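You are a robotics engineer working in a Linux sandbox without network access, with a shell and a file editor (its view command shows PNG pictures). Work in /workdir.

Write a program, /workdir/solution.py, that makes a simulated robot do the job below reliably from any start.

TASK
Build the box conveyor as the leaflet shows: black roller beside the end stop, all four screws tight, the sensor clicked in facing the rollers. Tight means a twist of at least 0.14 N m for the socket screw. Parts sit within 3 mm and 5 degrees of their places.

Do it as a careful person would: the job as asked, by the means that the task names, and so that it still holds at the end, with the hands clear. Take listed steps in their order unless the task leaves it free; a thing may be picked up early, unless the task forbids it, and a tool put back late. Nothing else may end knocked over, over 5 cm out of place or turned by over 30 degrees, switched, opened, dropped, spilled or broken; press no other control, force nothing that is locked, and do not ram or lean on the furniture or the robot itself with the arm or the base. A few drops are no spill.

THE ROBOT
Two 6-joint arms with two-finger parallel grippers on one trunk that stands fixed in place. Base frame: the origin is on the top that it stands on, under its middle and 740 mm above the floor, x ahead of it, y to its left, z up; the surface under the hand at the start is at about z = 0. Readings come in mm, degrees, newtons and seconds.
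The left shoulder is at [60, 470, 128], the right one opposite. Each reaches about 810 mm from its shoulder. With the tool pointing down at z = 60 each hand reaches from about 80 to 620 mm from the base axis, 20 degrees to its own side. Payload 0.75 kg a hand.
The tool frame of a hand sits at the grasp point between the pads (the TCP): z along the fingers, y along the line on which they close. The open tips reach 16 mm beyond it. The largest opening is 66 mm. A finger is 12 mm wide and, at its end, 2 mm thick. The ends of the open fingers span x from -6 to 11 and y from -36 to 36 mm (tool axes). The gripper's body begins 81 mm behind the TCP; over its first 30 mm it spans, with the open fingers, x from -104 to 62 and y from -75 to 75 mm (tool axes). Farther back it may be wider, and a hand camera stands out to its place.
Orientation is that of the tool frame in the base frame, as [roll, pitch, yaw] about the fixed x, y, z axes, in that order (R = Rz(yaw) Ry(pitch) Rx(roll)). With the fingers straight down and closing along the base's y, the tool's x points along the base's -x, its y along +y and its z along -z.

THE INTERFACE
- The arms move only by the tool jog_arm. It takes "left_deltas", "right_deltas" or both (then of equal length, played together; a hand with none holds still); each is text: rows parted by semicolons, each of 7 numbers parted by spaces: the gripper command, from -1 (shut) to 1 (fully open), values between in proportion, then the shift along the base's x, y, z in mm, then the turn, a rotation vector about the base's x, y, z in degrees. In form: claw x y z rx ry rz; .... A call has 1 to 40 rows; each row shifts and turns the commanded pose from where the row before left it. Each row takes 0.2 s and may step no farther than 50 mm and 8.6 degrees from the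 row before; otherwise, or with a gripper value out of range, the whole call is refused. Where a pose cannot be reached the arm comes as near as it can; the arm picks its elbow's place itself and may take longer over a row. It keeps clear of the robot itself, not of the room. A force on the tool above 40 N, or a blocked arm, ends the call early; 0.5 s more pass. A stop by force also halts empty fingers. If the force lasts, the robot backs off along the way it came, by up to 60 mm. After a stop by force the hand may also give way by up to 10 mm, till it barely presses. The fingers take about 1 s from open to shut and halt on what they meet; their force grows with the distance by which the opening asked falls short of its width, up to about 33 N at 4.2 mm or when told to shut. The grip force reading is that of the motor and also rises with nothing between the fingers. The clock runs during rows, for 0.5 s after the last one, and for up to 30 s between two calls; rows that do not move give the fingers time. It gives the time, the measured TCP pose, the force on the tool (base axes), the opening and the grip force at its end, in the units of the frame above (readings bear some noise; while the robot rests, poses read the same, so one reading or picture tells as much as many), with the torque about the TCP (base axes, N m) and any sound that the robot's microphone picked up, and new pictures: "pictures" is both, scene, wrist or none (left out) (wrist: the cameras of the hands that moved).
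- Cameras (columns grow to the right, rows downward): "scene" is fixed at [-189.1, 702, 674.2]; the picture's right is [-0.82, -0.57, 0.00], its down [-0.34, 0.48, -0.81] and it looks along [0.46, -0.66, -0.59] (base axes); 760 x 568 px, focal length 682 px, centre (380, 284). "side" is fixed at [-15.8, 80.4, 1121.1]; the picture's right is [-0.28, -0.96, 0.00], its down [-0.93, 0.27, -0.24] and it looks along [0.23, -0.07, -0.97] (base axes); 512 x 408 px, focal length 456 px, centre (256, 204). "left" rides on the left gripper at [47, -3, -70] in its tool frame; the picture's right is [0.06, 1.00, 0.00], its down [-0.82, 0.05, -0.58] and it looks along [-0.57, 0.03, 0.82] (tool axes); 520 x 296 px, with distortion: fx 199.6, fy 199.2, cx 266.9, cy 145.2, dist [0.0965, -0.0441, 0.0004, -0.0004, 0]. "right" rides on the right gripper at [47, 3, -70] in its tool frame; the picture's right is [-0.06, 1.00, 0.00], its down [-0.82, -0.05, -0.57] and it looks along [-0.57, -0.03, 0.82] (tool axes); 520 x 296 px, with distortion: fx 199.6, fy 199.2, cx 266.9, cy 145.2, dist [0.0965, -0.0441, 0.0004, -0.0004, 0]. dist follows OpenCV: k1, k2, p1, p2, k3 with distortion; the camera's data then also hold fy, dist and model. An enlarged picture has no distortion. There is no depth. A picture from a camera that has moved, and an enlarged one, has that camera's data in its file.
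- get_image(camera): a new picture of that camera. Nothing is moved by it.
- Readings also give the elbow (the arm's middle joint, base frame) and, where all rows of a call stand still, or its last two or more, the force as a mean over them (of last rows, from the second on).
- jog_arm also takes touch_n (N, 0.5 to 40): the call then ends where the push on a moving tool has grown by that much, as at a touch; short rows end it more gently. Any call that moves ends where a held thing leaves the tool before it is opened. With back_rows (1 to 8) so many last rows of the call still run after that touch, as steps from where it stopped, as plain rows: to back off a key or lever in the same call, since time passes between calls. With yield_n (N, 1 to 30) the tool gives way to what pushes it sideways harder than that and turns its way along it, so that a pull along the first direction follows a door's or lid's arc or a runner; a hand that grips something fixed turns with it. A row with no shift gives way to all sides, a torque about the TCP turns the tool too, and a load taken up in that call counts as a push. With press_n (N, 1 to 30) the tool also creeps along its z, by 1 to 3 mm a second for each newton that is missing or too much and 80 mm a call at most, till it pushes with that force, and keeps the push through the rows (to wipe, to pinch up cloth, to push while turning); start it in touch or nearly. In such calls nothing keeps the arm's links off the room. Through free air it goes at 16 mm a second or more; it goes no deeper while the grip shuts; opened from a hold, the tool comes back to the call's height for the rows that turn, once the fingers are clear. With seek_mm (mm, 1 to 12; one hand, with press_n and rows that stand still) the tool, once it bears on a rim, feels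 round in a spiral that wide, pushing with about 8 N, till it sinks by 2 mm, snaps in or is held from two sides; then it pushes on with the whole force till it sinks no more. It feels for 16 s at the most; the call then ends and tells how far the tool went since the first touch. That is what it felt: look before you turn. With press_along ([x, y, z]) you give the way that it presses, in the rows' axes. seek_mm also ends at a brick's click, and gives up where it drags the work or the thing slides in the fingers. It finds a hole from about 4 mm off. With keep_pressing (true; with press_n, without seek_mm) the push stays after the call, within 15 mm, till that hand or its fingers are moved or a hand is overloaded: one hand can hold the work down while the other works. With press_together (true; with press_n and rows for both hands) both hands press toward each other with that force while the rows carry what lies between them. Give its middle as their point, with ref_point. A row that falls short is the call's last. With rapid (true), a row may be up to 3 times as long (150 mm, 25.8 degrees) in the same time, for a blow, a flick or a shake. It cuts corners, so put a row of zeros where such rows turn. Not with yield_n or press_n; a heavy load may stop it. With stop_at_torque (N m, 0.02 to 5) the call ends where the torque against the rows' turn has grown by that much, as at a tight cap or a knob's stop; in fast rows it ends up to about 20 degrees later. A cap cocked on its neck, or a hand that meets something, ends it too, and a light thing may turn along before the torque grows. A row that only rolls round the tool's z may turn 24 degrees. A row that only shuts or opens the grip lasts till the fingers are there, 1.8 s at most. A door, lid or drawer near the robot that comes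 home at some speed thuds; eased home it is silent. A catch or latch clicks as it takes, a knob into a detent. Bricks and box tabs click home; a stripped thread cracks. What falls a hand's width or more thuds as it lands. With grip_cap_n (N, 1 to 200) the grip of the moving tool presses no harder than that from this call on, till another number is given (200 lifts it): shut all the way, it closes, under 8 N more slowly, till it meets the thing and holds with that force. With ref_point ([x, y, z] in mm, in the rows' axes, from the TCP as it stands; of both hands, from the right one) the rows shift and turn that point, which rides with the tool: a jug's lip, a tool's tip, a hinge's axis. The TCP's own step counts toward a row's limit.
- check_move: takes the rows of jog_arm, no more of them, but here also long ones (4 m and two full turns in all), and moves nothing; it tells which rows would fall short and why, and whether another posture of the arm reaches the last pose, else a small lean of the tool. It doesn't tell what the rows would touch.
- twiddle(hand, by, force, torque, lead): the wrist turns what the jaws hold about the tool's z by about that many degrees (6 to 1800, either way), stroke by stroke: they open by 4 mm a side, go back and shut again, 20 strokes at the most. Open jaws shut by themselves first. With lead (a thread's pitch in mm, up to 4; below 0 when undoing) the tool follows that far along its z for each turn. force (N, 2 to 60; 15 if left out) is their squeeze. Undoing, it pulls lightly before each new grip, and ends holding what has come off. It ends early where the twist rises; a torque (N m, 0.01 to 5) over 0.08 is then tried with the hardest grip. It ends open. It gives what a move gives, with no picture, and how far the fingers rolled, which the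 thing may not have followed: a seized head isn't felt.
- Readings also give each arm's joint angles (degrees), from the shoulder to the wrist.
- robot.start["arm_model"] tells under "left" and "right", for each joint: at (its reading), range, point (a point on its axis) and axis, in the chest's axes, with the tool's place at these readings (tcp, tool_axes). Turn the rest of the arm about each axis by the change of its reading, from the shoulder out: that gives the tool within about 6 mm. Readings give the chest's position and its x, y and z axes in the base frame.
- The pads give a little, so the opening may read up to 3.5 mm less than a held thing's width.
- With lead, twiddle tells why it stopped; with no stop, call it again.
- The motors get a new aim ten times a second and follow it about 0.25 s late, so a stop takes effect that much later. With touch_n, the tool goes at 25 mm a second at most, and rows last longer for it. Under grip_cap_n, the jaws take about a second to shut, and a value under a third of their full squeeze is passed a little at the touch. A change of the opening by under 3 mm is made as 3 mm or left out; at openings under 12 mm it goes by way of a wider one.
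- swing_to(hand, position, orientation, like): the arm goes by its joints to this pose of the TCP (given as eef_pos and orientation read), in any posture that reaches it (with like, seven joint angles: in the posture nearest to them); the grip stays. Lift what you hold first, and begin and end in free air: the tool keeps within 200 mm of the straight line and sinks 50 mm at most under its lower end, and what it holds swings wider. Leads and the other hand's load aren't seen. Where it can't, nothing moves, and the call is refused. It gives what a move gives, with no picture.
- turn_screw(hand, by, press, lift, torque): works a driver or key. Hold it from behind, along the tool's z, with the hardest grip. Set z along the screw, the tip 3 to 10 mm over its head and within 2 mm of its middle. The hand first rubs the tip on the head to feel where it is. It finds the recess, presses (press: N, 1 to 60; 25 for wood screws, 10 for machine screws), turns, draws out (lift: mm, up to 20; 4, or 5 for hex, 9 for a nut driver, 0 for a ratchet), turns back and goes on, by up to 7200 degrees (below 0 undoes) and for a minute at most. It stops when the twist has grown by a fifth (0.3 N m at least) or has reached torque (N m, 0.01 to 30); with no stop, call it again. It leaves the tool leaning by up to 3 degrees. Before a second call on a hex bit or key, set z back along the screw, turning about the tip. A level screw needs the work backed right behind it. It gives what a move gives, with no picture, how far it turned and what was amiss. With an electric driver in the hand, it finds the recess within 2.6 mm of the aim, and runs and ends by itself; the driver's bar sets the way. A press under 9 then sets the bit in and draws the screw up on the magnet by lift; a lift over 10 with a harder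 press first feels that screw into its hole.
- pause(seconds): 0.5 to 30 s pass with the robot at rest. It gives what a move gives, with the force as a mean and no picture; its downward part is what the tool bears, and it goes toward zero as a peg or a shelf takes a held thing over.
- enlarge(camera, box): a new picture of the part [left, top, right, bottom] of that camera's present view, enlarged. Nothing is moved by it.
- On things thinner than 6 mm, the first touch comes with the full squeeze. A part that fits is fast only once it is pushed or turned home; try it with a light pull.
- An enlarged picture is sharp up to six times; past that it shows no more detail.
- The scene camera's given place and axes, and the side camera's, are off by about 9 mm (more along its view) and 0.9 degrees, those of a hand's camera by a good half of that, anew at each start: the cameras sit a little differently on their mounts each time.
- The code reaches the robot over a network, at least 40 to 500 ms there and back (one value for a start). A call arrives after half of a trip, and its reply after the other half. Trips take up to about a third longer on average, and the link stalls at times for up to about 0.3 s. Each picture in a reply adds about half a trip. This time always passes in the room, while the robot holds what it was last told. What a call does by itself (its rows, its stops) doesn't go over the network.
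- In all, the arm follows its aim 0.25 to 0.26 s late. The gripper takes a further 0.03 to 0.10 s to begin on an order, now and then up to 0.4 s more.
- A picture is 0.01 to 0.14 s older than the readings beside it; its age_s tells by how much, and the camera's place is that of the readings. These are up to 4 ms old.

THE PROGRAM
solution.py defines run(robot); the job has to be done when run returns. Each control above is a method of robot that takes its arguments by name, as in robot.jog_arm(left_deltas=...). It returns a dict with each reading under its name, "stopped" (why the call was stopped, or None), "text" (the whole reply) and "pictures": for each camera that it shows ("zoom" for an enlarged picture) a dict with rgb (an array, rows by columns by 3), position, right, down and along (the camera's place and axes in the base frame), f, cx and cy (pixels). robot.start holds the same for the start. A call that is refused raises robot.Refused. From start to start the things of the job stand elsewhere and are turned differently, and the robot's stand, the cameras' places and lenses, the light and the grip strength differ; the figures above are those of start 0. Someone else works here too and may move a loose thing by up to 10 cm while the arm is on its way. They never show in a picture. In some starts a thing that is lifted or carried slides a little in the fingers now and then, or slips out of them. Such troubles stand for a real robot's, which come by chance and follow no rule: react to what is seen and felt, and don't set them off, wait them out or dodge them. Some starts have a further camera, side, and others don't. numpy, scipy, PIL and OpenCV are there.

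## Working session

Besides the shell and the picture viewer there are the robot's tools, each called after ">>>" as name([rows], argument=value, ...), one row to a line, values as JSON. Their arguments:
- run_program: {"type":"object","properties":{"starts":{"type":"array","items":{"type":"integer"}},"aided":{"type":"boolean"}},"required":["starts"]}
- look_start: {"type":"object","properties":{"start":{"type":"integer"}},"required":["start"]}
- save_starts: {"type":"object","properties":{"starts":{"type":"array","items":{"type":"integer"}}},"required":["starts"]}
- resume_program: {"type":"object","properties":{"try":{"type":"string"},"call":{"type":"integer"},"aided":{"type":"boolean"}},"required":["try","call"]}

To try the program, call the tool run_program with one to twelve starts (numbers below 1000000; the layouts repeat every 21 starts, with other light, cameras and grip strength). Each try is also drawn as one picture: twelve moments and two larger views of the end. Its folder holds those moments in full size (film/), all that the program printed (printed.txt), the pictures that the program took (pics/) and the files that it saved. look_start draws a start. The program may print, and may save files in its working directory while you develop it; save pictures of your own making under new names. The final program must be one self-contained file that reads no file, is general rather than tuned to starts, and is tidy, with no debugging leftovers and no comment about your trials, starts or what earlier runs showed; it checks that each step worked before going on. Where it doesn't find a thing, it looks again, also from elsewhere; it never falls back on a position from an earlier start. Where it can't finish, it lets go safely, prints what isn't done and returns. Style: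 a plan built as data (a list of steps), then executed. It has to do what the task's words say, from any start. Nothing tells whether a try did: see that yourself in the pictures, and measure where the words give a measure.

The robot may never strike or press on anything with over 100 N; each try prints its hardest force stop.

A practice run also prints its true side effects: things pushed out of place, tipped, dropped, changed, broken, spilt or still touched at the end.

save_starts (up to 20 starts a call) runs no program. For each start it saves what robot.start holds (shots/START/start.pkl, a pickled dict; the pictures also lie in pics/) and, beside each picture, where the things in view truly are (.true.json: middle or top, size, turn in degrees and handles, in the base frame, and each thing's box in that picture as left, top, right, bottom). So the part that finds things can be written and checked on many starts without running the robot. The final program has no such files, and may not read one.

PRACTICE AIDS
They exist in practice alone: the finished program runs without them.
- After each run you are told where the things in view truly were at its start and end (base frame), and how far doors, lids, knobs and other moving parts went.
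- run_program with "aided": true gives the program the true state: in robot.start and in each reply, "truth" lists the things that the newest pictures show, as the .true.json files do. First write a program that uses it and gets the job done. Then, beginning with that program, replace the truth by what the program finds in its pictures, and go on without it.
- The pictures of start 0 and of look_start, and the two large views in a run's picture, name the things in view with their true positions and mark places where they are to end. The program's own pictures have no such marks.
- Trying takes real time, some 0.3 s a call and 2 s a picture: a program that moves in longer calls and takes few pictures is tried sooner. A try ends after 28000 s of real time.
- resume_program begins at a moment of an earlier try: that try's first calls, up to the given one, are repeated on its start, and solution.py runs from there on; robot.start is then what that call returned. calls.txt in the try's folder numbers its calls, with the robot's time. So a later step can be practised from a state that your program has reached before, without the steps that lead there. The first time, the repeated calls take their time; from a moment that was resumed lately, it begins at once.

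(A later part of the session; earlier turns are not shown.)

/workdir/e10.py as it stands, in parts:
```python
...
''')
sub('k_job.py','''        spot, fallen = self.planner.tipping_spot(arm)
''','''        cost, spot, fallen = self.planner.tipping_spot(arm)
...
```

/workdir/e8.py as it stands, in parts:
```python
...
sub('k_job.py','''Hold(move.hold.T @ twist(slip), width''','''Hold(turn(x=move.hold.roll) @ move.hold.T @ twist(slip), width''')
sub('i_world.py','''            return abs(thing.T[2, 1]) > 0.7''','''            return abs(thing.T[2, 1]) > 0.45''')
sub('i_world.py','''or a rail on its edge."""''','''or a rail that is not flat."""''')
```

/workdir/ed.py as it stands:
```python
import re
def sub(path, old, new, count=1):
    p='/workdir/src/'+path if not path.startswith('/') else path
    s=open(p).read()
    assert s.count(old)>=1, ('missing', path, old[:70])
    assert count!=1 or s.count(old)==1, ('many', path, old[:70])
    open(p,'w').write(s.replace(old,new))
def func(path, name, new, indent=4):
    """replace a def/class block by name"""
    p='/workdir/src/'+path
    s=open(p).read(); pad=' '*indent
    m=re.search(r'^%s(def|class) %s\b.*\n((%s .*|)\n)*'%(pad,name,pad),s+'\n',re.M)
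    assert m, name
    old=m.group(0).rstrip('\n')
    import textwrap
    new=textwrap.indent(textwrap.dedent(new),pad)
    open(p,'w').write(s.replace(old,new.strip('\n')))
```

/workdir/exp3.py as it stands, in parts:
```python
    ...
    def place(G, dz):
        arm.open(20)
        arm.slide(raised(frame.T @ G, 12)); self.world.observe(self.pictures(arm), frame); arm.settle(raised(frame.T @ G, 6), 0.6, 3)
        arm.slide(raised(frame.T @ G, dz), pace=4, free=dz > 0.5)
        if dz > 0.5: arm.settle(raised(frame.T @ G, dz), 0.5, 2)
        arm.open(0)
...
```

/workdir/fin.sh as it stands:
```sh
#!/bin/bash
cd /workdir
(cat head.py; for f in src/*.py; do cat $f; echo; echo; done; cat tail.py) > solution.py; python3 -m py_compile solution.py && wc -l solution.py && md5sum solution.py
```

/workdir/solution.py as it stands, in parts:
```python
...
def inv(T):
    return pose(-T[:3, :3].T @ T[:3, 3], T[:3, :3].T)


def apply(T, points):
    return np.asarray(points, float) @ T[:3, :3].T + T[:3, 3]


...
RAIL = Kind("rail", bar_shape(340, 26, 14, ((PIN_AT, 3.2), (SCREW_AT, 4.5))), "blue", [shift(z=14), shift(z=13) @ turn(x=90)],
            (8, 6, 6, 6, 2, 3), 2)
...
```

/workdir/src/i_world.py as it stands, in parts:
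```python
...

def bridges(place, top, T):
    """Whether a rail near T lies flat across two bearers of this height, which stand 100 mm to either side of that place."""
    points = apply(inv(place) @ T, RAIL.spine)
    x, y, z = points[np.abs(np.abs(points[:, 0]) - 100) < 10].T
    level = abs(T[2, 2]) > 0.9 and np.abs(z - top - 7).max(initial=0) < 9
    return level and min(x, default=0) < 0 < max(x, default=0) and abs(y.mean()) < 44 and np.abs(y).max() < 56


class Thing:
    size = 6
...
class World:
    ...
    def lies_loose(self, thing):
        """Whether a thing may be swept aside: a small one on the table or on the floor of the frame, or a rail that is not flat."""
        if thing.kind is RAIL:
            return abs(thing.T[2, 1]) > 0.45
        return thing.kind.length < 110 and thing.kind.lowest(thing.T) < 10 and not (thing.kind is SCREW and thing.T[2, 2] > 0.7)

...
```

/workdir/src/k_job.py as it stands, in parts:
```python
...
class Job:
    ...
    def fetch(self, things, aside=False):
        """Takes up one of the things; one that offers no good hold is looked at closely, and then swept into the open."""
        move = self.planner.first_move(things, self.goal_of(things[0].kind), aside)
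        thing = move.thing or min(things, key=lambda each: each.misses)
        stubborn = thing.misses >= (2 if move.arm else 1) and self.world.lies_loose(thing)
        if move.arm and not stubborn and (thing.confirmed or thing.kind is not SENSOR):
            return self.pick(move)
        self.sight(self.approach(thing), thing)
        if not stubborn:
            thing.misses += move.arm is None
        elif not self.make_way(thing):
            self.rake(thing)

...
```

>>> run_program(starts=[594,615,596,589,592,598,601,604], aided=true)

```text
start 594: the program ran to its end; ended at 507 s after 373 calls; force stops 0; side effects: none; picture: runs/056_start594/film.png
truly, at the start (base frame, mm): steel roller middle [220.0, 376.0, 17.0], turned 140.0 degrees; steel roller middle [179.0, 274.0, 22.0], turned -86.0 degrees; steel roller middle [182.0, 226.0, 22.0], turned -86.0 degrees; steel roller middle [186.0, 179.0, 22.0], turned -86.0 degrees; steel roller middle [446.0, 285.0, 22.0], turned -99.0 degrees; steel roller middle [439.0, 238.0, 22.0], turned -99.0 degrees; brake roller middle [432.0, 190.0, 22.0], turned -99.0 degrees; guide rail middle [407.0, -30.0, 19.0], turned -96.0 degrees; guide rail middle [466.0, -36.0, 19.0], turned -96.0 degrees; end stop middle [341.0, -329.0, 16.0], turned -78.0 degrees; socket screw middle [235.0, -338.0, 10.0], turned 76.0 degrees; box sensor middle [418.0, -455.0, 11.0], turned -21.0 degrees; rail rest middle [436.0, -33.0, 6.0], turned -96.0 degrees; roller rest middle [439.0, 238.0, 14.0], turned -99.0 degrees; roller rest middle [181.0, 250.0, 14.0], turned -86.0 degrees; leaflet middle [618.0, -79.0, 133.0], turned -90.0 degrees
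truly, at the end (base frame, mm): steel roller middle [254.0, -115.0, 40.0], turned -90.0 degrees; steel roller middle [254.0, -165.0, 40.0], turned 90.0 degrees; steel roller middle [253.0, 35.0, 40.0], turned 90.0 degrees; steel roller middle [253.0, 85.0, 40.0], turned -90.0 degrees; steel roller middle [253.0, -65.0, 40.0], turned -90.0 degrees; steel roller middle [253.0, -15.0, 40.0], turned -90.0 degrees; brake roller middle [253.0, -215.0, 40.0], turned -90.0 degrees; guide rail middle [322.0, -65.0, 57.0], turned -90.0 degrees; guide rail middle [184.0, -65.0, 57.0], turned -90.0 degrees; end stop middle [341.0, -329.0, 16.0], turned -78.0 degrees; socket screw middle [244.0, -301.0, 5.0], turned -121.0 degrees; box sensor middle [418.0, -455.0, 11.0], turned -21.0 degrees; rail rest middle [437.0, -33.0, 6.0], turned -96.0 degrees; roller rest middle [180.0, 252.0, 14.0], turned -86.0 degrees; roller rest middle [439.0, 238.0, 14.0], turned -99.0 degrees; screw holder middle [216.0, -443.0, 21.0], turned -80.0 degrees
86 0 63 39 36 33 34 35 60 78 38

start 615: the program ran to its end; ended at 535 s after 395 calls; force stops 0; side effects: none; picture: runs/056_start615/film.png
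truly, at the start (base frame, mm): steel roller middle [220.0, 376.0, 17.0], turned 140.0 degrees; steel roller middle [179.0, 274.0, 22.0], turned -86.0 degrees; steel roller middle [182.0, 226.0, 22.0], turned -86.0 degrees; steel roller middle [186.0, 179.0, 22.0], turned -86.0 degrees; steel roller middle [446.0, 285.0, 22.0], turned -99.0 degrees; steel roller middle [439.0, 238.0, 22.0], turned -99.0 degrees; brake roller middle [432.0, 190.0, 22.0], turned -99.0 degrees; guide rail middle [407.0, -30.0, 19.0], turned -96.0 degrees; guide rail middle [466.0, -36.0, 19.0], turned -96.0 degrees; end stop middle [341.0, -329.0, 16.0], turned -78.0 degrees; socket screw middle [244.0, -301.0, 5.0], turned -121.0 degrees; socket screw middle [235.0, -338.0, 10.0], turned 76.0 degrees; socket screw middle [215.0, -441.0, 18.0], turned -80.0 degrees; socket screw middle [222.0, -478.0, 18.0], turned -80.0 degrees; box sensor middle [418.0, -455.0, 11.0], turned -21.0 degrees; roller rest middle [439.0, 238.0, 14.0], turned -99.0 degrees
truly, at the end (base frame, mm): steel roller middle [252.0, -115.0, 40.0], turned -90.0 degrees; steel roller middle [253.0, -15.0, 40.0], turned -90.0 degrees; steel roller middle [253.0, -65.0, 40.0], turned -90.0 degrees; steel roller middle [254.0, -165.0, 40.0], turned -90.0 degrees; steel roller middle [254.0, 35.0, 40.0], turned 90.0 degrees; steel roller middle [252.0, 85.0, 40.0], turned 90.0 degrees; brake roller middle [253.0, -215.0, 40.0], turned 90.0 degrees; guide rail middle [322.0, -65.0, 57.0], turned -90.0 degrees; guide rail middle [184.0, -65.0, 57.0], turned -90.0 degrees; end stop middle [341.0, -329.0, 16.0], turned -78.0 degrees; socket screw middle [244.0, -301.0, 5.0], turned -121.0 degrees; socket screw middle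 [235.0, -338.0, 10.0], turned 76.0 degrees; socket screw middle [215.0, -441.0, 18.0], turned -80.0 degrees; socket screw middle [222.0, -478.0, 18.0], turned -80.0 degrees; box sensor middle [418.0, -455.0, 11.0], turned -21.0 degrees; rail rest middle [437.0, -33.0, 6.0], turned -96.0 degrees
89 0 83 47 31 31 36 37 69 68 39

start 596: the program ran to its end; ended at 559 s after 438 calls; force stops 1, the hardest at 42 N; side effects: none; picture: runs/056_start596/film.png
truly, at the start (base frame, mm): steel roller middle [299.0, 509.0, 14.0], turned -70.0 degrees; steel roller middle [267.0, 362.0, 22.0], turned -112.0 degrees; steel roller middle [249.0, 318.0, 22.0], turned -112.0 degrees; steel roller middle [231.0, 273.0, 22.0], turned -112.0 degrees; steel roller middle [466.0, 417.0, 18.0], turned -129.0 degrees; steel roller middle [509.0, 339.0, 22.0], turned -73.0 degrees; brake roller middle [523.0, 293.0, 22.0], turned -73.0 degrees; guide rail middle [435.0, 64.0, 19.0], turned -91.0 degrees; guide rail middle [495.0, 62.0, 19.0], turned -91.0 degrees; end stop middle [414.0, -254.0, 16.0], turned -70.0 degrees; socket screw middle [211.0, -222.0, 18.0], turned -95.0 degrees; socket screw middle [207.0, -260.0, 18.0], turned -95.0 degrees; socket screw middle [258.0, -458.0, 5.0], turned 140.0 degrees; socket screw middle [200.0, -336.0, 18.0], turned -95.0 degrees; box sensor middle [492.0, -324.0, 11.0], turned -74.0 degrees; roller rest middle [258.0, 340.0, 14.0], turned -112.0 degrees
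truly, at the end (base frame, mm): steel roller middle [304.0, -15.0, 40.0], turned -90.0 degrees; steel roller middle [303.0, 135.0, 40.0], turned -90.0 degrees; steel roller middle [304.0, 85.0, 40.0], turned 90.0 degrees; steel roller middle [302.0, -65.0, 40.0], turned -90.0 degrees; steel roller middle [304.0, 35.0, 40.0], turned -90.0 degrees; steel roller middle [304.0, 185.0, 40.0], turned -90.0 degrees; brake roller middle [302.0, -115.0, 40.0], turned -90.0 degrees; guide rail middle [234.0, 35.0, 57.0], turned 90.0 degrees; guide rail middle [372.0, 35.0, 57.0], turned 90.0 degrees; end stop middle [414.0, -254.0, 16.0], turned -70.0 degrees; socket screw middle [211.0, -222.0, 18.0], turned -95.0 degrees; socket screw middle [207.0, -260.0, 18.0], turned -95.0 degrees; socket screw middle [258.0, -458.0, 5.0], turned 140.0 degrees; socket screw middle [200.0, -336.0, 18.0], turned -95.0 degrees; box sensor middle [492.0, -324.0, 11.0], turned -74.0 degrees; hex driver middle [197.0, -378.0, 65.0], turned -95.0 degrees
84 0 62 54 30 26 28 32 31 163 44

start 589: the program ran to its end; ended at 712 s after 530 calls; force stops 0; side effects: none; picture: runs/056_start589/film.png
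truly, at the start (base frame, mm): steel roller middle [323.0, 443.0, 17.0], turned 148.0 degrees; steel roller middle [280.0, 334.0, 22.0], turned -90.0 degrees; steel roller middle [280.0, 286.0, 22.0], turned -90.0 degrees; steel roller middle [285.0, 193.0, 20.0], turned 155.0 degrees; steel roller middle [475.0, 322.0, 22.0], turned -87.0 degrees; steel roller middle [478.0, 274.0, 22.0], turned -87.0 degrees; brake roller middle [481.0, 226.0, 22.0], turned -87.0 degrees; guide rail middle [442.0, -11.0, 19.0], turned -82.0 degrees; guide rail middle [501.0, -3.0, 19.0], turned -82.0 degrees; end stop middle [493.0, -327.0, 16.0], turned -88.0 degrees; socket screw middle [128.0, -182.0, 18.0], turned -57.0 degrees; socket screw middle [149.0, -214.0, 18.0], turned -57.0 degrees; socket screw middle [170.0, -246.0, 18.0], turned -57.0 degrees; socket screw middle [258.0, -409.0, 5.0], turned -92.0 degrees; box sensor middle [346.0, -405.0, 11.0], turned 22.0 degrees; hex driver middle [213.0, -313.0, 65.0], turned -57.0 degrees
truly, at the end (base frame, mm): steel roller middle [304.0, -65.0, 40.0], turned 90.0 degrees; steel roller middle [304.0, 35.0, 40.0], turned 90.0 degrees; steel roller middle [303.0, -15.0, 40.0], turned -90.0 degrees; steel roller middle [303.0, -115.0, 40.0], turned 90.0 degrees; steel roller middle [304.0, 85.0, 40.0], turned 90.0 degrees; steel roller middle [304.0, 135.0, 40.0], turned 90.0 degrees; brake roller middle [304.0, -165.0, 40.0], turned -90.0 degrees; guide rail middle [372.0, -15.0, 57.0], turned 90.0 degrees; guide rail middle [234.0, -15.0, 57.0], turned -90.0 degrees; end stop middle [493.0, -327.0, 16.0], turned -88.0 degrees; socket screw middle [128.0, -182.0, 18.0], turned -57.0 degrees; socket screw middle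 [149.0, -214.0, 18.0], turned -57.0 degrees; socket screw middle [170.0, -246.0, 18.0], turned -57.0 degrees; socket screw middle [258.0, -409.0, 5.0], turned -92.0 degrees; box sensor middle [346.0, -405.0, 11.0], turned 22.0 degrees; hex driver middle [213.0, -313.0, 65.0], turned -57.0 degrees
89 57 40 70 33 32 43 39 70 195 39

start 592: the program ran to its end; ended at 910 s after 493 calls; force stops 0; side effects: none; picture: runs/056_start592/film.png
truly, at the start (base frame, mm): steel roller middle [241.0, 489.0, 14.0], turned 166.0 degrees; steel roller middle [276.0, 327.0, 22.0], turned -87.0 degrees; steel roller middle [278.0, 279.0, 22.0], turned -87.0 degrees; steel roller middle [280.0, 231.0, 22.0], turned -87.0 degrees; steel roller middle [479.0, 348.0, 22.0], turned -73.0 degrees; steel roller middle [493.0, 302.0, 22.0], turned -73.0 degrees; brake roller middle [507.0, 257.0, 22.0], turned -73.0 degrees; guide rail middle [451.0, -6.0, 19.0], turned -101.0 degrees; guide rail middle [504.0, -8.0, 19.0], turned -102.0 degrees; end stop middle [408.0, -284.0, 16.0], turned 3.0 degrees; socket screw middle [303.0, -247.0, 5.0], turned 133.0 degrees; socket screw middle [365.0, -303.0, 10.0], turned -52.0 degrees; socket screw middle [316.0, -378.0, 18.0], turned -99.0 degrees; socket screw middle [310.0, -416.0, 18.0], turned -99.0 degrees; box sensor middle [473.0, -339.0, 11.0], turned -131.0 degrees; roller rest middle [277.0, 303.0, 14.0], turned -87.0 degrees
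truly, at the end (base frame, mm): steel roller middle [304.0, -115.0, 40.0], turned -90.0 degrees; steel roller middle [304.0, -65.0, 40.0], turned 90.0 degrees; steel roller middle [303.0, -15.0, 40.0], turned -90.0 degrees; steel roller middle [304.0, 35.0, 40.0], turned 90.0 degrees; steel roller middle [303.0, 85.0, 40.0], turned 90.0 degrees; steel roller middle [302.0, 135.0, 40.0], turned 90.0 degrees; brake roller middle [302.0, -165.0, 40.0], turned 90.0 degrees; guide rail middle [372.0, -15.0, 57.0], turned -90.0 degrees; guide rail middle [234.0, -15.0, 57.0], turned -90.0 degrees; end stop middle [408.0, -284.0, 16.0], turned 3.0 degrees; socket screw middle [303.0, -247.0, 5.0], turned 133.0 degrees; socket screw middle [365.0, -303.0, 10.0], turned -52.0 degrees; socket screw middle [316.0, -378.0, 18.0], turned -99.0 degrees; socket screw middle [310.0, -416.0, 18.0], turned -99.0 degrees; box sensor middle [473.0, -339.0, 11.0], turned -131.0 degrees; roller rest middle [277.0, 304.0, 14.0], turned -87.0 degrees
100 0 78 52 41 41 50 42 87 116 298

start 598: the program ran to its end; ended at 581 s after 458 calls; force stops 1, the hardest at 40 N; side effects: none; picture: runs/056_start598/film.png
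truly, at the start (base frame, mm): steel roller middle [351.0, 502.0, 14.0], turned 119.0 degrees; steel roller middle [280.0, 384.0, 22.0], turned -90.0 degrees; steel roller middle [280.0, 336.0, 22.0], turned -90.0 degrees; steel roller middle [210.0, 237.0, 14.0], turned 108.0 degrees; steel roller middle [487.0, 415.0, 22.0], turned -83.0 degrees; steel roller middle [492.0, 368.0, 22.0], turned -83.0 degrees; brake roller middle [462.0, 240.0, 14.0], turned 77.0 degrees; guide rail middle [455.0, 21.0, 19.0], turned -87.0 degrees; guide rail middle [515.0, 25.0, 19.0], turned -87.0 degrees; end stop middle [455.0, -240.0, 16.0], turned 12.0 degrees; socket screw middle [284.0, -177.0, 5.0], turned -141.0 degrees; socket screw middle [169.0, -306.0, 18.0], turned -64.0 degrees; socket screw middle [186.0, -340.0, 18.0], turned -64.0 degrees; box sensor middle [355.0, -444.0, 11.0], turned -95.0 degrees; rail rest middle [485.0, 23.0, 6.0], turned -87.0 degrees; roller rest middle [280.0, 360.0, 14.0], turned -90.0 degrees
truly, at the end (base frame, mm): steel roller middle [302.0, 185.0, 40.0], turned -90.0 degrees; steel roller middle [304.0, 135.0, 40.0], turned 90.0 degrees; steel roller middle [303.0, 85.0, 40.0], turned 90.0 degrees; steel roller middle [303.0, -65.0, 40.0], turned 90.0 degrees; steel roller middle [304.0, 35.0, 40.0], turned 90.0 degrees; steel roller middle [303.0, -15.0, 40.0], turned -90.0 degrees; brake roller middle [303.0, -115.0, 40.0], turned -90.0 degrees; guide rail middle [372.0, 35.0, 57.0], turned -90.0 degrees; guide rail middle [234.0, 35.0, 57.0], turned 90.0 degrees; end stop middle [455.0, -240.0, 16.0], turned 12.0 degrees; socket screw middle [136.0, -238.0, 18.0], turned -64.0 degrees; socket screw middle [284.0, -177.0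, 5.0], turned -141.0 degrees; socket screw middle [169.0, -306.0, 18.0], turned -64.0 degrees; socket screw middle [186.0, -340.0, 18.0], turned -64.0 degrees; box sensor middle [355.0, -444.0, 11.0], turned -95.0 degrees; hex driver middle [204.0, -378.0, 65.0], turned -64.0 degrees
85 0 60 28 34 32 29 29 106 112 61

start 601: the program ran to its end; ended at 748 s after 465 calls; force stops 1, the hardest at 40 N; side effects: none; picture: runs/056_start601/film.png
truly, at the start (base frame, mm): steel roller middle [472.0, 512.0, 14.0], turned -92.0 degrees; steel roller middle [282.0, 378.0, 22.0], turned -89.0 degrees; steel roller middle [283.0, 330.0, 22.0], turned -89.0 degrees; steel roller middle [283.0, 282.0, 22.0], turned -89.0 degrees; steel roller middle [468.0, 377.0, 22.0], turned -101.0 degrees; steel roller middle [459.0, 330.0, 22.0], turned -101.0 degrees; brake roller middle [451.0, 283.0, 22.0], turned -101.0 degrees; guide rail middle [434.0, 41.0, 19.0], turned -91.0 degrees; guide rail middle [494.0, 40.0, 19.0], turned -91.0 degrees; end stop middle [368.0, -201.0, 16.0], turned -71.0 degrees; socket screw middle [304.0, -136.0, 11.0], turned 34.0 degrees; socket screw middle [186.0, -126.0, 5.0], turned 119.0 degrees; socket screw middle [206.0, -317.0, 18.0], turned -95.0 degrees; socket screw middle [202.0, -355.0, 18.0], turned -95.0 degrees; box sensor middle [510.0, -283.0, 11.0], turned 168.0 degrees; rail rest middle [464.0, 40.0, 6.0], turned -91.0 degrees
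truly, at the end (base frame, mm): steel roller middle [303.0, -65.0, 40.0], turned -90.0 degrees; steel roller middle [302.0, -15.0, 40.0], turned -90.0 degrees; steel roller middle [303.0, 85.0, 40.0], turned -90.0 degrees; steel roller middle [304.0, 135.0, 40.0], turned -90.0 degrees; steel roller middle [304.0, 35.0, 40.0], turned 90.0 degrees; steel roller middle [304.0, 185.0, 40.0], turned 90.0 degrees; brake roller middle [304.0, -115.0, 40.0], turned -90.0 degrees; guide rail middle [234.0, 35.0, 57.0], turned -90.0 degrees; guide rail middle [372.0, 35.0, 57.0], turned 90.0 degrees; end stop middle [368.0, -201.0, 16.0], turned -71.0 degrees; socket screw middle [385.0, -386.0, 5.0], turned 98.0 degrees; socket screw middle [186.0, -126.0, 5.0], turned 119.0 degrees; socket screw middle [206.0, -317.0, 18.0], turned -95.0 degrees; socket screw middle [202.0, -355.0, 18.0], turned -95.0 degrees; box sensor middle [510.0, -283.0, 11.0], turned 168.0 degrees; hex driver middle [198.0, -397.0, 65.0], turned -95.0 degrees
94 154 39 32 39 35 30 37 41 197 46

start 604: the program ran to its end; ended at 642 s after 459 calls; force stops 0; side effects: none; picture: runs/056_start604/film.png
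truly, at the start (base frame, mm): steel roller middle [412.0, 469.0, 14.0], turned -55.0 degrees; steel roller middle [239.0, 319.0, 22.0], turned -81.0 degrees; steel roller middle [247.0, 272.0, 22.0], turned -81.0 degrees; steel roller middle [290.0, 172.0, 20.0], turned -178.0 degrees; steel roller middle [511.0, 354.0, 22.0], turned -104.0 degrees; steel roller middle [499.0, 308.0, 22.0], turned -104.0 degrees; brake roller middle [487.0, 261.0, 22.0], turned -104.0 degrees; guide rail middle [447.0, -71.0, 19.0], turned -96.0 degrees; guide rail middle [507.0, -78.0, 19.0], turned -96.0 degrees; end stop middle [353.0, -330.0, 16.0], turned -75.0 degrees; socket screw middle [219.0, -311.0, 18.0], turned -85.0 degrees; socket screw middle [276.0, -249.0, 5.0], turned -171.0 degrees; socket screw middle [225.0, -386.0, 18.0], turned -85.0 degrees; socket screw middle [228.0, -424.0, 18.0], turned -85.0 degrees; box sensor middle [453.0, -380.0, 11.0], turned -77.0 degrees; roller rest middle [243.0, 295.0, 14.0], turned -81.0 degrees
truly, at the end (base frame, mm): steel roller middle [302.0, -65.0, 40.0], turned -90.0 degrees; steel roller middle [303.0, 85.0, 40.0], turned -90.0 degrees; steel roller middle [304.0, 35.0, 40.0], turned 90.0 degrees; steel roller middle [304.0, -115.0, 40.0], turned -90.0 degrees; steel roller middle [303.0, -15.0, 40.0], turned -90.0 degrees; steel roller middle [303.0, 135.0, 40.0], turned 90.0 degrees; brake roller middle [303.0, -165.0, 40.0], turned -90.0 degrees; guide rail middle [372.0, -15.0, 57.0], turned -90.0 degrees; guide rail middle [234.0, -15.0, 57.0], turned 90.0 degrees; end stop middle [353.0, -330.0, 16.0], turned -75.0 degrees; socket screw middle [219.0, -311.0, 18.0], turned -85.0 degrees; socket screw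 middle [276.0, -249.0, 5.0], turned -171.0 degrees; socket screw middle [225.0, -386.0, 18.0], turned -85.0 degrees; socket screw middle [228.0, -424.0, 18.0], turned -85.0 degrees; box sensor middle [453.0, -380.0, 11.0], turned -77.0 degrees; hex driver middle [232.0, -466.0, 65.0], turned -85.0 degrees
88 57 37 42 32 41 28 33 68 88 122
```

```bash
cd /workdir; for s in 594 615 596 589 592 598 601 604; do echo "== $s"; sed -n '/STEP 9/,$p' runs/056_start$s/notes.txt | grep -E "STEP|sabot|!!|plan|roll |tip|rake|open . 0 |search" | cut -c1-135 | awk '/roll /{last=$0; next} {if(last!=""){print last; last=""} print}' | head -70; done
```

```text
== 594
291 390s STEP 9 seat rail 1
291 390s  plan left rail 412.1 -30.1 19.0 cost 5 tilt 24 hold 9 0 19 0 156 0 open 41 spot False
297 405s      roll 0 true [407.0, -30.0, 19.0, 0]
301 410s    open l 0 gap 25.5
302 412s sabotage failed the left arm was stopped: stopped in row 6 (left hand): the held thing left the tool; the commanded pose is no
303 413s    open l 0 gap 0.0
311 432s   search rail 2 ['473 -36 18', '406 -24 19']
311 432s  plan left rail 405.8 -24.3 19.0 cost 5 tilt 24 hold 9 0 19 0 156 0 open 41 spot False
317 449s      roll 0 true [401.0, -24.0, 19.0, 0]
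320 453s    open l 0 gap 25.5
341 469s STEP 10 seat rail 2
341 469s  plan right rail 472.6 -36.5 18.0 cost 6 tilt 17 hold 2 0 17 0 168 0 open 41 spot False
345 481s      roll 0 true [466.0, -36.0, 19.0, 0]
345 481s  plan right rail 470.7 -35.7 18.9 cost 5 tilt 24 hold 9 0 19 0 156 0 open 41 spot False
350 486s      roll 0 true [466.0, -36.0, 19.0, 0]
353 490s    open r 0 gap 25.5
== 615
317 427s STEP 9 seat rail 1
317 427s  plan left rail 414.4 -31.6 19.0 cost 6 tilt 24 hold 9 0 19 0 156 0 open 41 spot False
323 439s      roll 0 true [407.0, -30.0, 19.0, 0]
326 443s    open l 0 gap 25.6
334 455s    open l 0 gap 26.6
336 458s sabotaged 1 391.8 -27.9 19.0
336 458s  plan left rail 391.8 -27.9 19.0 cost 7 tilt 24 hold -4 0 21 -0 -156 -0 open 41 spot False
341 470s      roll 3 true [382.0, -27.0, 15.0, 3]
345 475s    open l 0 gap 25.6
363 496s STEP 10 seat rail 2
363 496s  plan right rail 475.3 -37.7 18.5 cost 12 tilt 17 hold 2 0 17 0 168 0 open 41 spot False
367 508s      roll 1 true [466.0, -36.0, 19.0, 0]
367 508s  plan right rail 472.0 -36.6 18.9 cost 5 tilt 24 hold 9 0 19 0 156 0 open 41 spot False
372 514s      roll 1 true [466.0, -36.0, 19.0, 0]
375 517s    open r 0 gap 25.6
== 596
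289 350s STEP 9 seat rail 1
289 350s  plan left rail 434.3 71.0 19.0 cost 4 tilt 12 hold 2 0 17 0 168 0 open 41 spot False
294 357s      roll 0 true [435.0, 64.0, 19.0, 0]
297 361s    open l 0 gap 25.5
305 373s    open l 0 gap 0.0
307 376s sabotaged 1 412.2 70.9 19.0
307 376s  plan left rail 493.5 70.0 19.0 cost 5 tilt 24 hold 9 0 19 0 156 0 open 41 spot False
310 378s      roll 0 true [511.0, 62.0, 19.0, 0]
310 378s  plan left rail 508.1 70.4 19.2 cost 5 tilt 24 hold 9 0 19 0 156 0 open 41 spot False
315 383s      roll 0 true [511.0, 62.0, 19.0, 0]
320 388s    open l 0 gap 25.5
327 398s sabotaged 0 514.2 70.2 19.4
327 398s  plan left rail 514.2 70.2 19.4 cost 8 tilt 24 hold 3 0 18 -0 -156 -0 open 41 spot False
332 408s      roll 2 true [523.0, 64.0, 15.0, 3]
332 408s  plan left rail 520.2 74.5 18.7 cost 9 tilt 22 hold 3 0 18 -0 -156 -0 open 41 spot False
337 414s      roll 2 true [523.0, 64.0, 15.0, 3]
340 418s    open l 0 gap 25.5
342 423s !! seat rail 1: the left arm was stopped: stopped in row 11 (left hand): the held thing left the tool; the commanded pose is n
343 423s    open l 0 gap 0.0
351 440s      roll 87 true [392.0, 56.0, 63.0, 91]
351 440s  plan left rail 387.8 42.6 64.9 cost 15 tilt 8 hold 2 0 16 -0 -127 -127 open 29.00 spot False
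357 452s      roll 87 true [392.0, 56.0, 63.0, 91]
360 455s    open l 0 gap 13.6
362 457s  tip 299.4 109.0 68.9 289.4 108.8 60.5 toolz 0.67 -0.01 -0.74
374 478s      roll 0 true [289.0, 92.0, 61.0, 0]
374 478s  plan left rail 284.9 97.6 60.8 cost 4 tilt 12 hold 2 0 17 0 168 0 open 41 spot False
379 488s      roll 0 true [289.0, 92.0, 61.0, 0]
382 492s    open l 0 gap 25.5
405 514s STEP 10 seat rail 2
405 514s  plan left rail 412.2 70.9 19.0 cost 16 tilt 16 hold 2 0 17 -0 -168 -0 open 34 spot False
409 523s      roll 1 true [445.0, 66.0, 15.0, 3]
409 523s  plan left rail 443.3 68.3 18.9 cost 6 tilt 13 hold 2 0 17 0 168 0 open 41 spot False
414 535s      roll 3 true [445.0, 66.0, 15.0, 3]
417 538s    open l 0 gap 25.5
== 589
346 477s STEP 9 seat rail 1
346 477s  plan left rail 441.2 -13.5 19.0 cost 5 tilt 24 hold 9 0 19 0 156 0 open 41 spot False
352 492s      roll 1 true [442.0, -11.0, 19.0, 0]
355 496s    open l 0 gap 25.5
362 507s sabotaged 0 419.8 -17.5 18.9
362 507s  plan left rail 500.1 -5.2 19.0 cost 6 tilt 36 hold 8 0 22 0 144 0 open 41 spot False
367 512s      roll 1 true [501.0, -3.0, 19.0, 0]
370 516s    open l 0 gap 25.5
378 526s    open l 0 gap 0.0
380 530s sabotaged 1 520.7 -3.1 19.1
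380 530s  plan left rail 520.7 -3.1 19.1 cost 12 tilt 37 hold 7 0 23 0 144 0 open 41 spot False
383 532s      roll 0 true [537.0, 1.0, 7.0, 0]
383 532s  plan left rail 419.8 -17.5 18.9 cost 17 tilt 29 hold 9 0 19 0 156 0 open 41 spot False
386 536s      roll 8 true [429.0, -11.0, 19.0, 0]
386 536s  plan left rail 423.6 -12.2 13.5 cost 12 tilt 24 hold 0 0 20 0 156 0 open 34 spot False
391 542s      roll 6 true [429.0, -11.0, 19.0, 0]
394 546s    open l 0 gap 25.8
459 616s      roll 0 true [150.0, 91.0, 7.0, 0]
459 616s  plan right rail 150.7 89.5 7.0 cost 7 tilt 12 hold 3 0 19 -0 -168 -0 open 41 spot False
465 631s      roll 0 true [150.0, 91.0, 7.0, 0]
471 639s    open r 0 gap 25.5
502 673s STEP 10 seat rail 2
502 673s  plan left rail 535.0 -2.5 7.0 cost 16 tilt 37 hold -4 0 22 -0 -144 -0 open 41 spot False
508 685s      roll 0 true [537.0, 1.0, 7.0, 0]
511 689s    open l 0 gap 26.2
== 592
293 494s STEP 9 seat rail 1
293 494s  plan left rail 455.9 -5.1 19.2 cost 6 tilt 36 hold 8 0 22 0 144 0 open 41 spot False
299 507s      roll 1 true [451.0, -6.0, 19.0, 0]
302 512s    open l 0 gap 25.5
310 524s    open l 0 gap 28.2
312 528s sabotaged 1 432.8 -1.4 19.1
312 528s  plan right rail 507.5 -6.8 19.0 cost 8 tilt 36 hold 0 0 19 0 144 0 open 41 spot False
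318 542s      roll 0 true [504.0, -8.0, 19.0, 0]
321 546s    open r 0 gap 25.5
328 559s sabotaged 0 534.8 -11.5 19.0
328 559s  plan left rail 432.8 -1.4 19.1 cost 8 tilt 24 hold -4 0 21 -0 -156 -0 open 41 spot False
332 570s      roll 3 true [433.0, 7.0, 14.0, 3]
332 570s  plan left rail 436.1 9.8 14.6 cost 8 tilt 27 hold 1 0 18 0 156 0 open 41 spot False
337 582s      roll 3 true [433.0, 7.0, 14.0, 3]
340 587s    open l 0 gap 25.5
361 610s STEP 10 seat rail 2
361 610s  plan right rail 534.8 -11.5 19.0 cost 11 tilt 36 hold -4 0 22 -0 -144 -0 open 41 spot False
365 623s      roll 7 true [535.0, -13.0, 14.0, 46]
365 623s  plan right rail 538.1 -1.8 9.8 cost 17 tilt 40 hold 8 0 22 0 144 0 open 41 spot False
368 633s      roll 0 true [535.0, -13.0, 14.0, 46]
368 633s  plan right rail 536.7 -12.4 7.0 cost 13 tilt 36 hold 8 0 22 0 144 0 open 41 spot False
371 637s      roll 9 true [535.0, -13.0, 14.0, 46]
371 637s  plan right rail 537.6 -8.2 12.5 cost 10 tilt 37 hold 8 0 22 0 144 0 open 41 spot False
376 644s      roll 10 true [535.0, -13.0, 14.0, 46]
379 649s    open r 0 gap 13.5
381 653s !! seat rail 2: the fingers missed the rail
382 654s  plan right rail 536.7 -11.8 10.9 cost 14 tilt 37 hold -4 0 22 -0 -144 -0 open 34 spot False
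385 663s      roll 90 true [539.0, -14.0, 13.0, 90]
385 663s  plan right rail 540.9 -12.0 13.0 cost 35 tilt 32 hold 16 0 22 -29 92 136 open 36.33 spot False
388 670s      roll 90 true [539.0, -14.0, 13.0, 90]
388 670s  rake right 541.2 -13.1 13.0 way -19.8 1.5 truth [539.0, -14.0, 13.0, 90]
389 674s    open r 0 gap 0.0
398 695s      roll 57 true [539.0, -14.0, 13.0, 90]
398 695s  plan right rail 535.9 -13.2 10.8 cost 32 tilt 26 hold -12 0 22 -29 -92 -136 open 36.33 spot False
405 716s      roll 84 true [539.0, -14.0, 13.0, 90]
405 716s  rake right 547.2 13.1 14.8 way -33.1 6.0 truth [539.0, -14.0, 13.0, 90]
406 720s    open r 0 gap 0.0
416 750s      roll 49 true [539.0, -14.0, 13.0, 90]
416 750s  plan left rail 527.9 17.7 24.5 cost 29 tilt 30 hold 2 0 16 -29 92 136 open 36.33 spot False
419 758s      roll 62 true [539.0, -14.0, 13.0, 90]
419 758s  plan left rail 529.7 17.5 56.7 cost 27 tilt 31 hold 2 0 17 -13 -121 -121 open 29.00 spot False
423 768s      roll 64 true [539.0, -14.0, 13.0, 90]
423 768s  plan left rail 524.1 17.9 62.9 cost 29 tilt 29 hold 2 0 17 -13 -121 -121 open 22.00 spot False
426 776s      roll 67 true [539.0, -14.0, 13.0, 90]
426 776s  rake left 507.5 -30.0 58.3 way -29.2 6.7 truth [539.0, -14.0, 13.0, 90]
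427 780s    open l 0 gap 0.0
437 808s      roll 57 true [539.0, -14.0, 13.0, 90]
437 808s  plan right rail 488.3 -25.5 77.9 cost 26 tilt 26 hold 2 0 16 -29 -92 -136 open 36.33 spot False
440 818s      roll 62 true [539.0, -14.0, 13.0, 90]
440 818s  plan right rail 501.4 -92.8 72.7 cost 25 tilt 20 hold 2 -0 16 -19 132 89 open 36.33 spot False
443 828s      roll 62 true [539.0, -14.0, 13.0, 90]
443 828s   search rail 1 ['543 -15 13']
443 828s !! seat rail 2: the rail is not where it was
444 834s  plan right rail 543.0 -14.7 13.0 cost 28 tilt 32 hold 2 0 16 -29 92 136 open 36.33 spot False
449 840s      roll 90 true [539.0, -14.0, 13.0, 90]
452 845s    open r 0 gap 13.8
454 847s  tip 306.0 -14.0 69.2 316.0 -14.0 60.9 toolz -0.61 0.40 -0.69
464 869s      roll 0 true [316.0, -19.0, 61.0, 180]
464 869s  plan right rail 319.2 -17.2 60.9 cost 4 tilt 12 hold 2 0 17 -0 -168 -0 open 41 spot False
471 882s      roll 0 true [316.0, -19.0, 61.0, 180]
474 888s    open r 0 gap 25.5
== 598
343 406s STEP 9 seat rail 1
343 406s  plan right rail 456.6 21.6 19.2 cost 11 tilt 36 hold -1 0 20 0 144 0 open 41 spot False
348 414s      roll 1 true [455.0, 21.0, 19.0, 0]
352 419s    open r 0 gap 25.5
359 428s sabotaged 0 434.2 20.3 19.2
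359 428s  plan left rail 514.4 24.9 19.0 cost 15 tilt 36 hold 8 0 22 0 144 0 open 41 spot False
365 440s      roll 0 true [515.0, 25.0, 19.0, 0]
368 444s    open l 0 gap 25.7
376 455s    open l 0 gap 13.6
378 459s sabotaged 1 536.1 25.1 19.0
378 459s  plan left rail 536.1 25.1 19.0 cost 12 tilt 36 hold -4 0 22 -0 -144 -0 open 41 spot False
382 471s      roll 90 true [542.0, 27.0, 13.0, 90]
382 471s  plan left rail 434.2 20.3 19.2 cost 20 tilt 24 hold 18 0 24 0 156 0 open 34 spot False
385 482s      roll 0 true [447.0, 16.0, 19.0, 0]
385 482s  plan left rail 445.0 14.6 18.9 cost 18 tilt 26 hold -5 0 19 -0 -156 -0 open 34 spot False
390 493s      roll 0 true [447.0, 16.0, 19.0, 0]
393 496s    open l 0 gap 26.5
412 519s STEP 10 seat rail 2
412 519s  plan left rail 540.9 26.6 12.9 cost 31 tilt 32 hold 2 -0 16 -19 132 89 open 36.33 spot False
417 529s      roll 90 true [542.0, 27.0, 13.0, 90]
420 532s    open l 0 gap 13.6
422 534s  tip 302.3 104.7 69.3 312.3 104.7 61.0 toolz -0.61 -0.40 -0.68
432 550s      roll 0 true [315.0, 107.0, 61.0, 180]
432 550s  plan left rail 314.9 106.5 60.8 cost 4 tilt 12 hold 2 0 17 -0 -168 -0 open 41 spot False
438 558s      roll 0 true [315.0, 107.0, 61.0, 180]
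441 562s    open l 0 gap 25.7
== 601
327 504s STEP 9 seat rail 1
327 504s  plan left rail 431.4 46.9 19.0 cost 5 tilt 24 hold 9 0 19 0 156 0 open 41 spot False
332 513s      roll 0 true [434.0, 41.0, 19.0, 0]
336 518s    open l 0 gap 25.7
343 534s sabotage failed the left arm was stopped: stopped in row 5 (left hand): the force on the tool passed its limit at 40 N (the re
344 536s  plan left rail 490.1 46.7 19.0 cost 5 tilt 24 hold 9 0 19 0 156 0 open 41 spot False
349 542s      roll 0 true [494.0, 40.0, 19.0, 0]
352 546s    open l 0 gap 25.7
359 556s sabotaged 0 511.2 46.2 18.9
359 556s  plan left rail 511.2 46.2 18.9 cost 9 tilt 36 hold 4 0 19 -0 -144 -0 open 41 spot False
362 565s      roll 86 true [530.0, 40.0, 13.0, 90]
362 565s  plan left rail 522.4 46.7 20.0 cost 29 tilt 27 hold 2 0 16 -29 -92 -136 open 36.33 spot False
365 570s      roll 90 true [530.0, 40.0, 13.0, 90]
365 570s  plan left rail 525.5 48.0 12.9 cost 32 tilt 22 hold 17 -0 14 -0 -149 -101 open 36.33 spot False
368 580s      roll 90 true [530.0, 40.0, 13.0, 90]
368 580s  rake left 525.9 45.8 12.8 way -29.5 -0.5 truth [530.0, 40.0, 13.0, 90]
369 584s    open l 0 gap 0.0
381 613s      roll 32 true [530.0, 40.0, 13.0, 90]
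381 613s  plan left rail 527.7 49.2 10.2 cost 16 tilt 28 hold 2 0 16 0 156 0 open 41 spot False
384 621s      roll 90 true [530.0, 40.0, 13.0, 90]
384 621s  plan left rail 525.8 49.3 13.0 cost 29 tilt 25 hold 2 0 15 -10 141 95 open 29.33 spot False
389 630s      roll 90 true [530.0, 40.0, 13.0, 90]
392 635s    open l 0 gap 13.8
394 637s  tip 297.9 109.2 69.2 307.9 109.3 60.9 toolz -0.65 -0.21 -0.73
405 660s      roll 0 true [315.0, 106.0, 61.0, 180]
405 660s  plan left rail 310.3 111.0 60.7 cost 4 tilt 12 hold 2 0 17 0 168 0 open 41 spot False
410 670s      roll 0 true [315.0, 106.0, 61.0, 180]
413 674s    open l 0 gap 25.7
434 702s STEP 10 seat rail 2
439 709s   search rail 2 ['425 52 19']
439 709s  plan left rail 425.1 51.9 19.1 cost 7 tilt 12 hold 2 0 17 -0 -168 -0 open 34 spot False
444 725s      roll 0 true [428.0, 45.0, 19.0, 0]
447 729s    open l 0 gap 25.7
== 604
320 431s STEP 9 seat rail 1
320 431s  plan right rail 445.7 -71.5 19.0 cost 8 tilt 24 hold 0 0 20 0 156 0 open 41 spot False
326 445s      roll 0 true [447.0, -71.0, 19.0, 0]
329 449s    open r 0 gap 25.6
337 461s    open r 0 gap 25.6
339 464s sabotaged 1 424.3 -67.0 18.7
339 464s  plan right rail 504.8 -78.2 19.0 cost 8 tilt 24 hold 1 0 18 0 156 0 open 41 spot False
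344 470s      roll 0 true [507.0, -78.0, 19.0, 0]
349 475s    open r 0 gap 25.6
355 484s sabotaged 0 525.6 -78.8 18.8
355 484s  plan right rail 525.6 -78.8 18.8 cost 11 tilt 36 hold 0 0 19 0 144 0 open 41 spot False
358 487s      roll 80 true [544.0, -82.0, 13.0, 90]
358 487s  plan right rail 424.3 -67.0 18.7 cost 13 tilt 12 hold 9 0 21 0 168 0 open 41 spot False
363 494s      roll 0 true [429.0, -71.0, 19.0, 1]
368 500s    open r 0 gap 25.7
388 519s STEP 10 seat rail 2
388 519s  plan right rail 538.7 -80.5 17.4 cost 28 tilt 25 hold 2 0 16 -19 -132 -89 open 29.33 spot False
391 528s      roll 90 true [544.0, -82.0, 13.0, 90]
391 528s  plan right rail 541.6 -79.9 12.9 cost 33 tilt 25 hold 2 -0 15 -15 97 143 open 36.33 spot False
394 533s      roll 90 true [544.0, -82.0, 13.0, 90]
394 533s  rake right 541.5 -81.7 12.9 way -33.1 3.7 truth [544.0, -82.0, 13.0, 90]
395 537s    open r 0 gap 0.0
407 567s      roll 90 true [544.0, -82.0, 13.0, 90]
407 567s  plan right rail 541.2 -82.4 13.0 cost 30 tilt 25 hold 2 -0 15 -15 97 143 open 29.33 spot False
413 582s      roll 90 true [544.0, -82.0, 13.0, 90]
416 586s    open r 0 gap 13.7
418 587s  tip 300.9 -14.5 69.2 290.9 -14.4 60.9 toolz 0.66 -0.21 -0.72
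430 608s      roll 0 true [291.0, -14.0, 61.0, 180]
430 608s  plan left rail 288.5 -13.5 60.9 cost 4 tilt 12 hold 2 0 17 -0 -168 -0 open 41 spot False
437 622s      roll 0 true [291.0, -14.0, 61.0, 180]
440 626s    open l 0 gap 25.6
```

```bash
cd /workdir && cat > e11.py <<'E'
from ed import *
func('i_world.py','bridges','''
def bridges(place, top, T):
    """Whether a rail near T lies flat across two bearers of this height, which stand 100 mm to either side of that place."""
    points = apply(inv(place) @ T, RAIL.spine)
    x, y, z = points[np.abs(np.abs(points[:, 0]) - 100) < 10].T
    if abs(T[2, 2]) < 0.9 or not min(x, default=0) < 0 < max(x, default=0):
        return False
    return abs(z.mean() - top - 7) < 8 and np.ptp(z) < 6 and abs(y.mean()) < 44 and np.abs(y).max() < 56
''',0)
sub('k_job.py','''        stubborn = thing.misses >= (2 if move.arm else 1) and self.world.lies_loose(thing)
''','''        patience = 1 if move.arm is None else 5 if thing.kind is RAIL else 2
        stubborn = thing.misses >= patience and self.world.lies_loose(thing)
''')
E
PYTHONPATH=$PYTHONPATH:. python3 e11.py && grep -n -B2 -A12 "^def bridges" src/i_world.py && python3 p11.py | head -3 && ./fin.sh && rm -rf src_bak_057 && cp -r src src_bak_057 && python3 -m pyflakes solution.py; python3 -c "print([(n,n%21) for n in (174,158,164,149,152,159,160,163)])"
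```

```text
80-
81-
82:def bridges(place, top, T):
83-    """Whether a rail near T lies flat across two bearers of this height, which stand 100 mm to either side of that place."""
84-    points = apply(inv(place) @ T, RAIL.spine)
85-    x, y, z = points[np.abs(np.abs(points[:, 0]) - 100) < 10].T
86-    if abs(T[2, 2]) < 0.9 or not min(x, default=0) < 0 < max(x, default=0):
87-        return False
88-    return abs(z.mean() - top - 7) < 8 and np.ptp(z) < 6 and abs(y.mean()) < 44 and np.abs(y).max() < 56
89-
90-
91-class Thing:
92-    size = 6
93-
94-    def __init__(self, kind, T):
[474.95 -38.05  18.74] [474.95 -38.05  19.15] [258.62 -66.66  -0.11] -89.8205160704107
(503, -45, 13) 90 right cost 21 roll 0 w 14 29.0 tilt 24 tip [503. -45.  15.] spot False 0.1s
    left spot [239. -67.  69.] fallen [249. -67.  61.] tool z [-0.61 -0.41 -0.68] q [ -55.   57.   49.  -48.   80. -144.] strain 0.2 room [7.24]
2263 solution.py
f87fc7696c7487b3d947bae313ecd7aa  solution.py
[(174, 6), (158, 11), (164, 17), (149, 2), (152, 5), (159, 12), (160, 13), (163, 16)]
python3.13: No module named pyflakes
```

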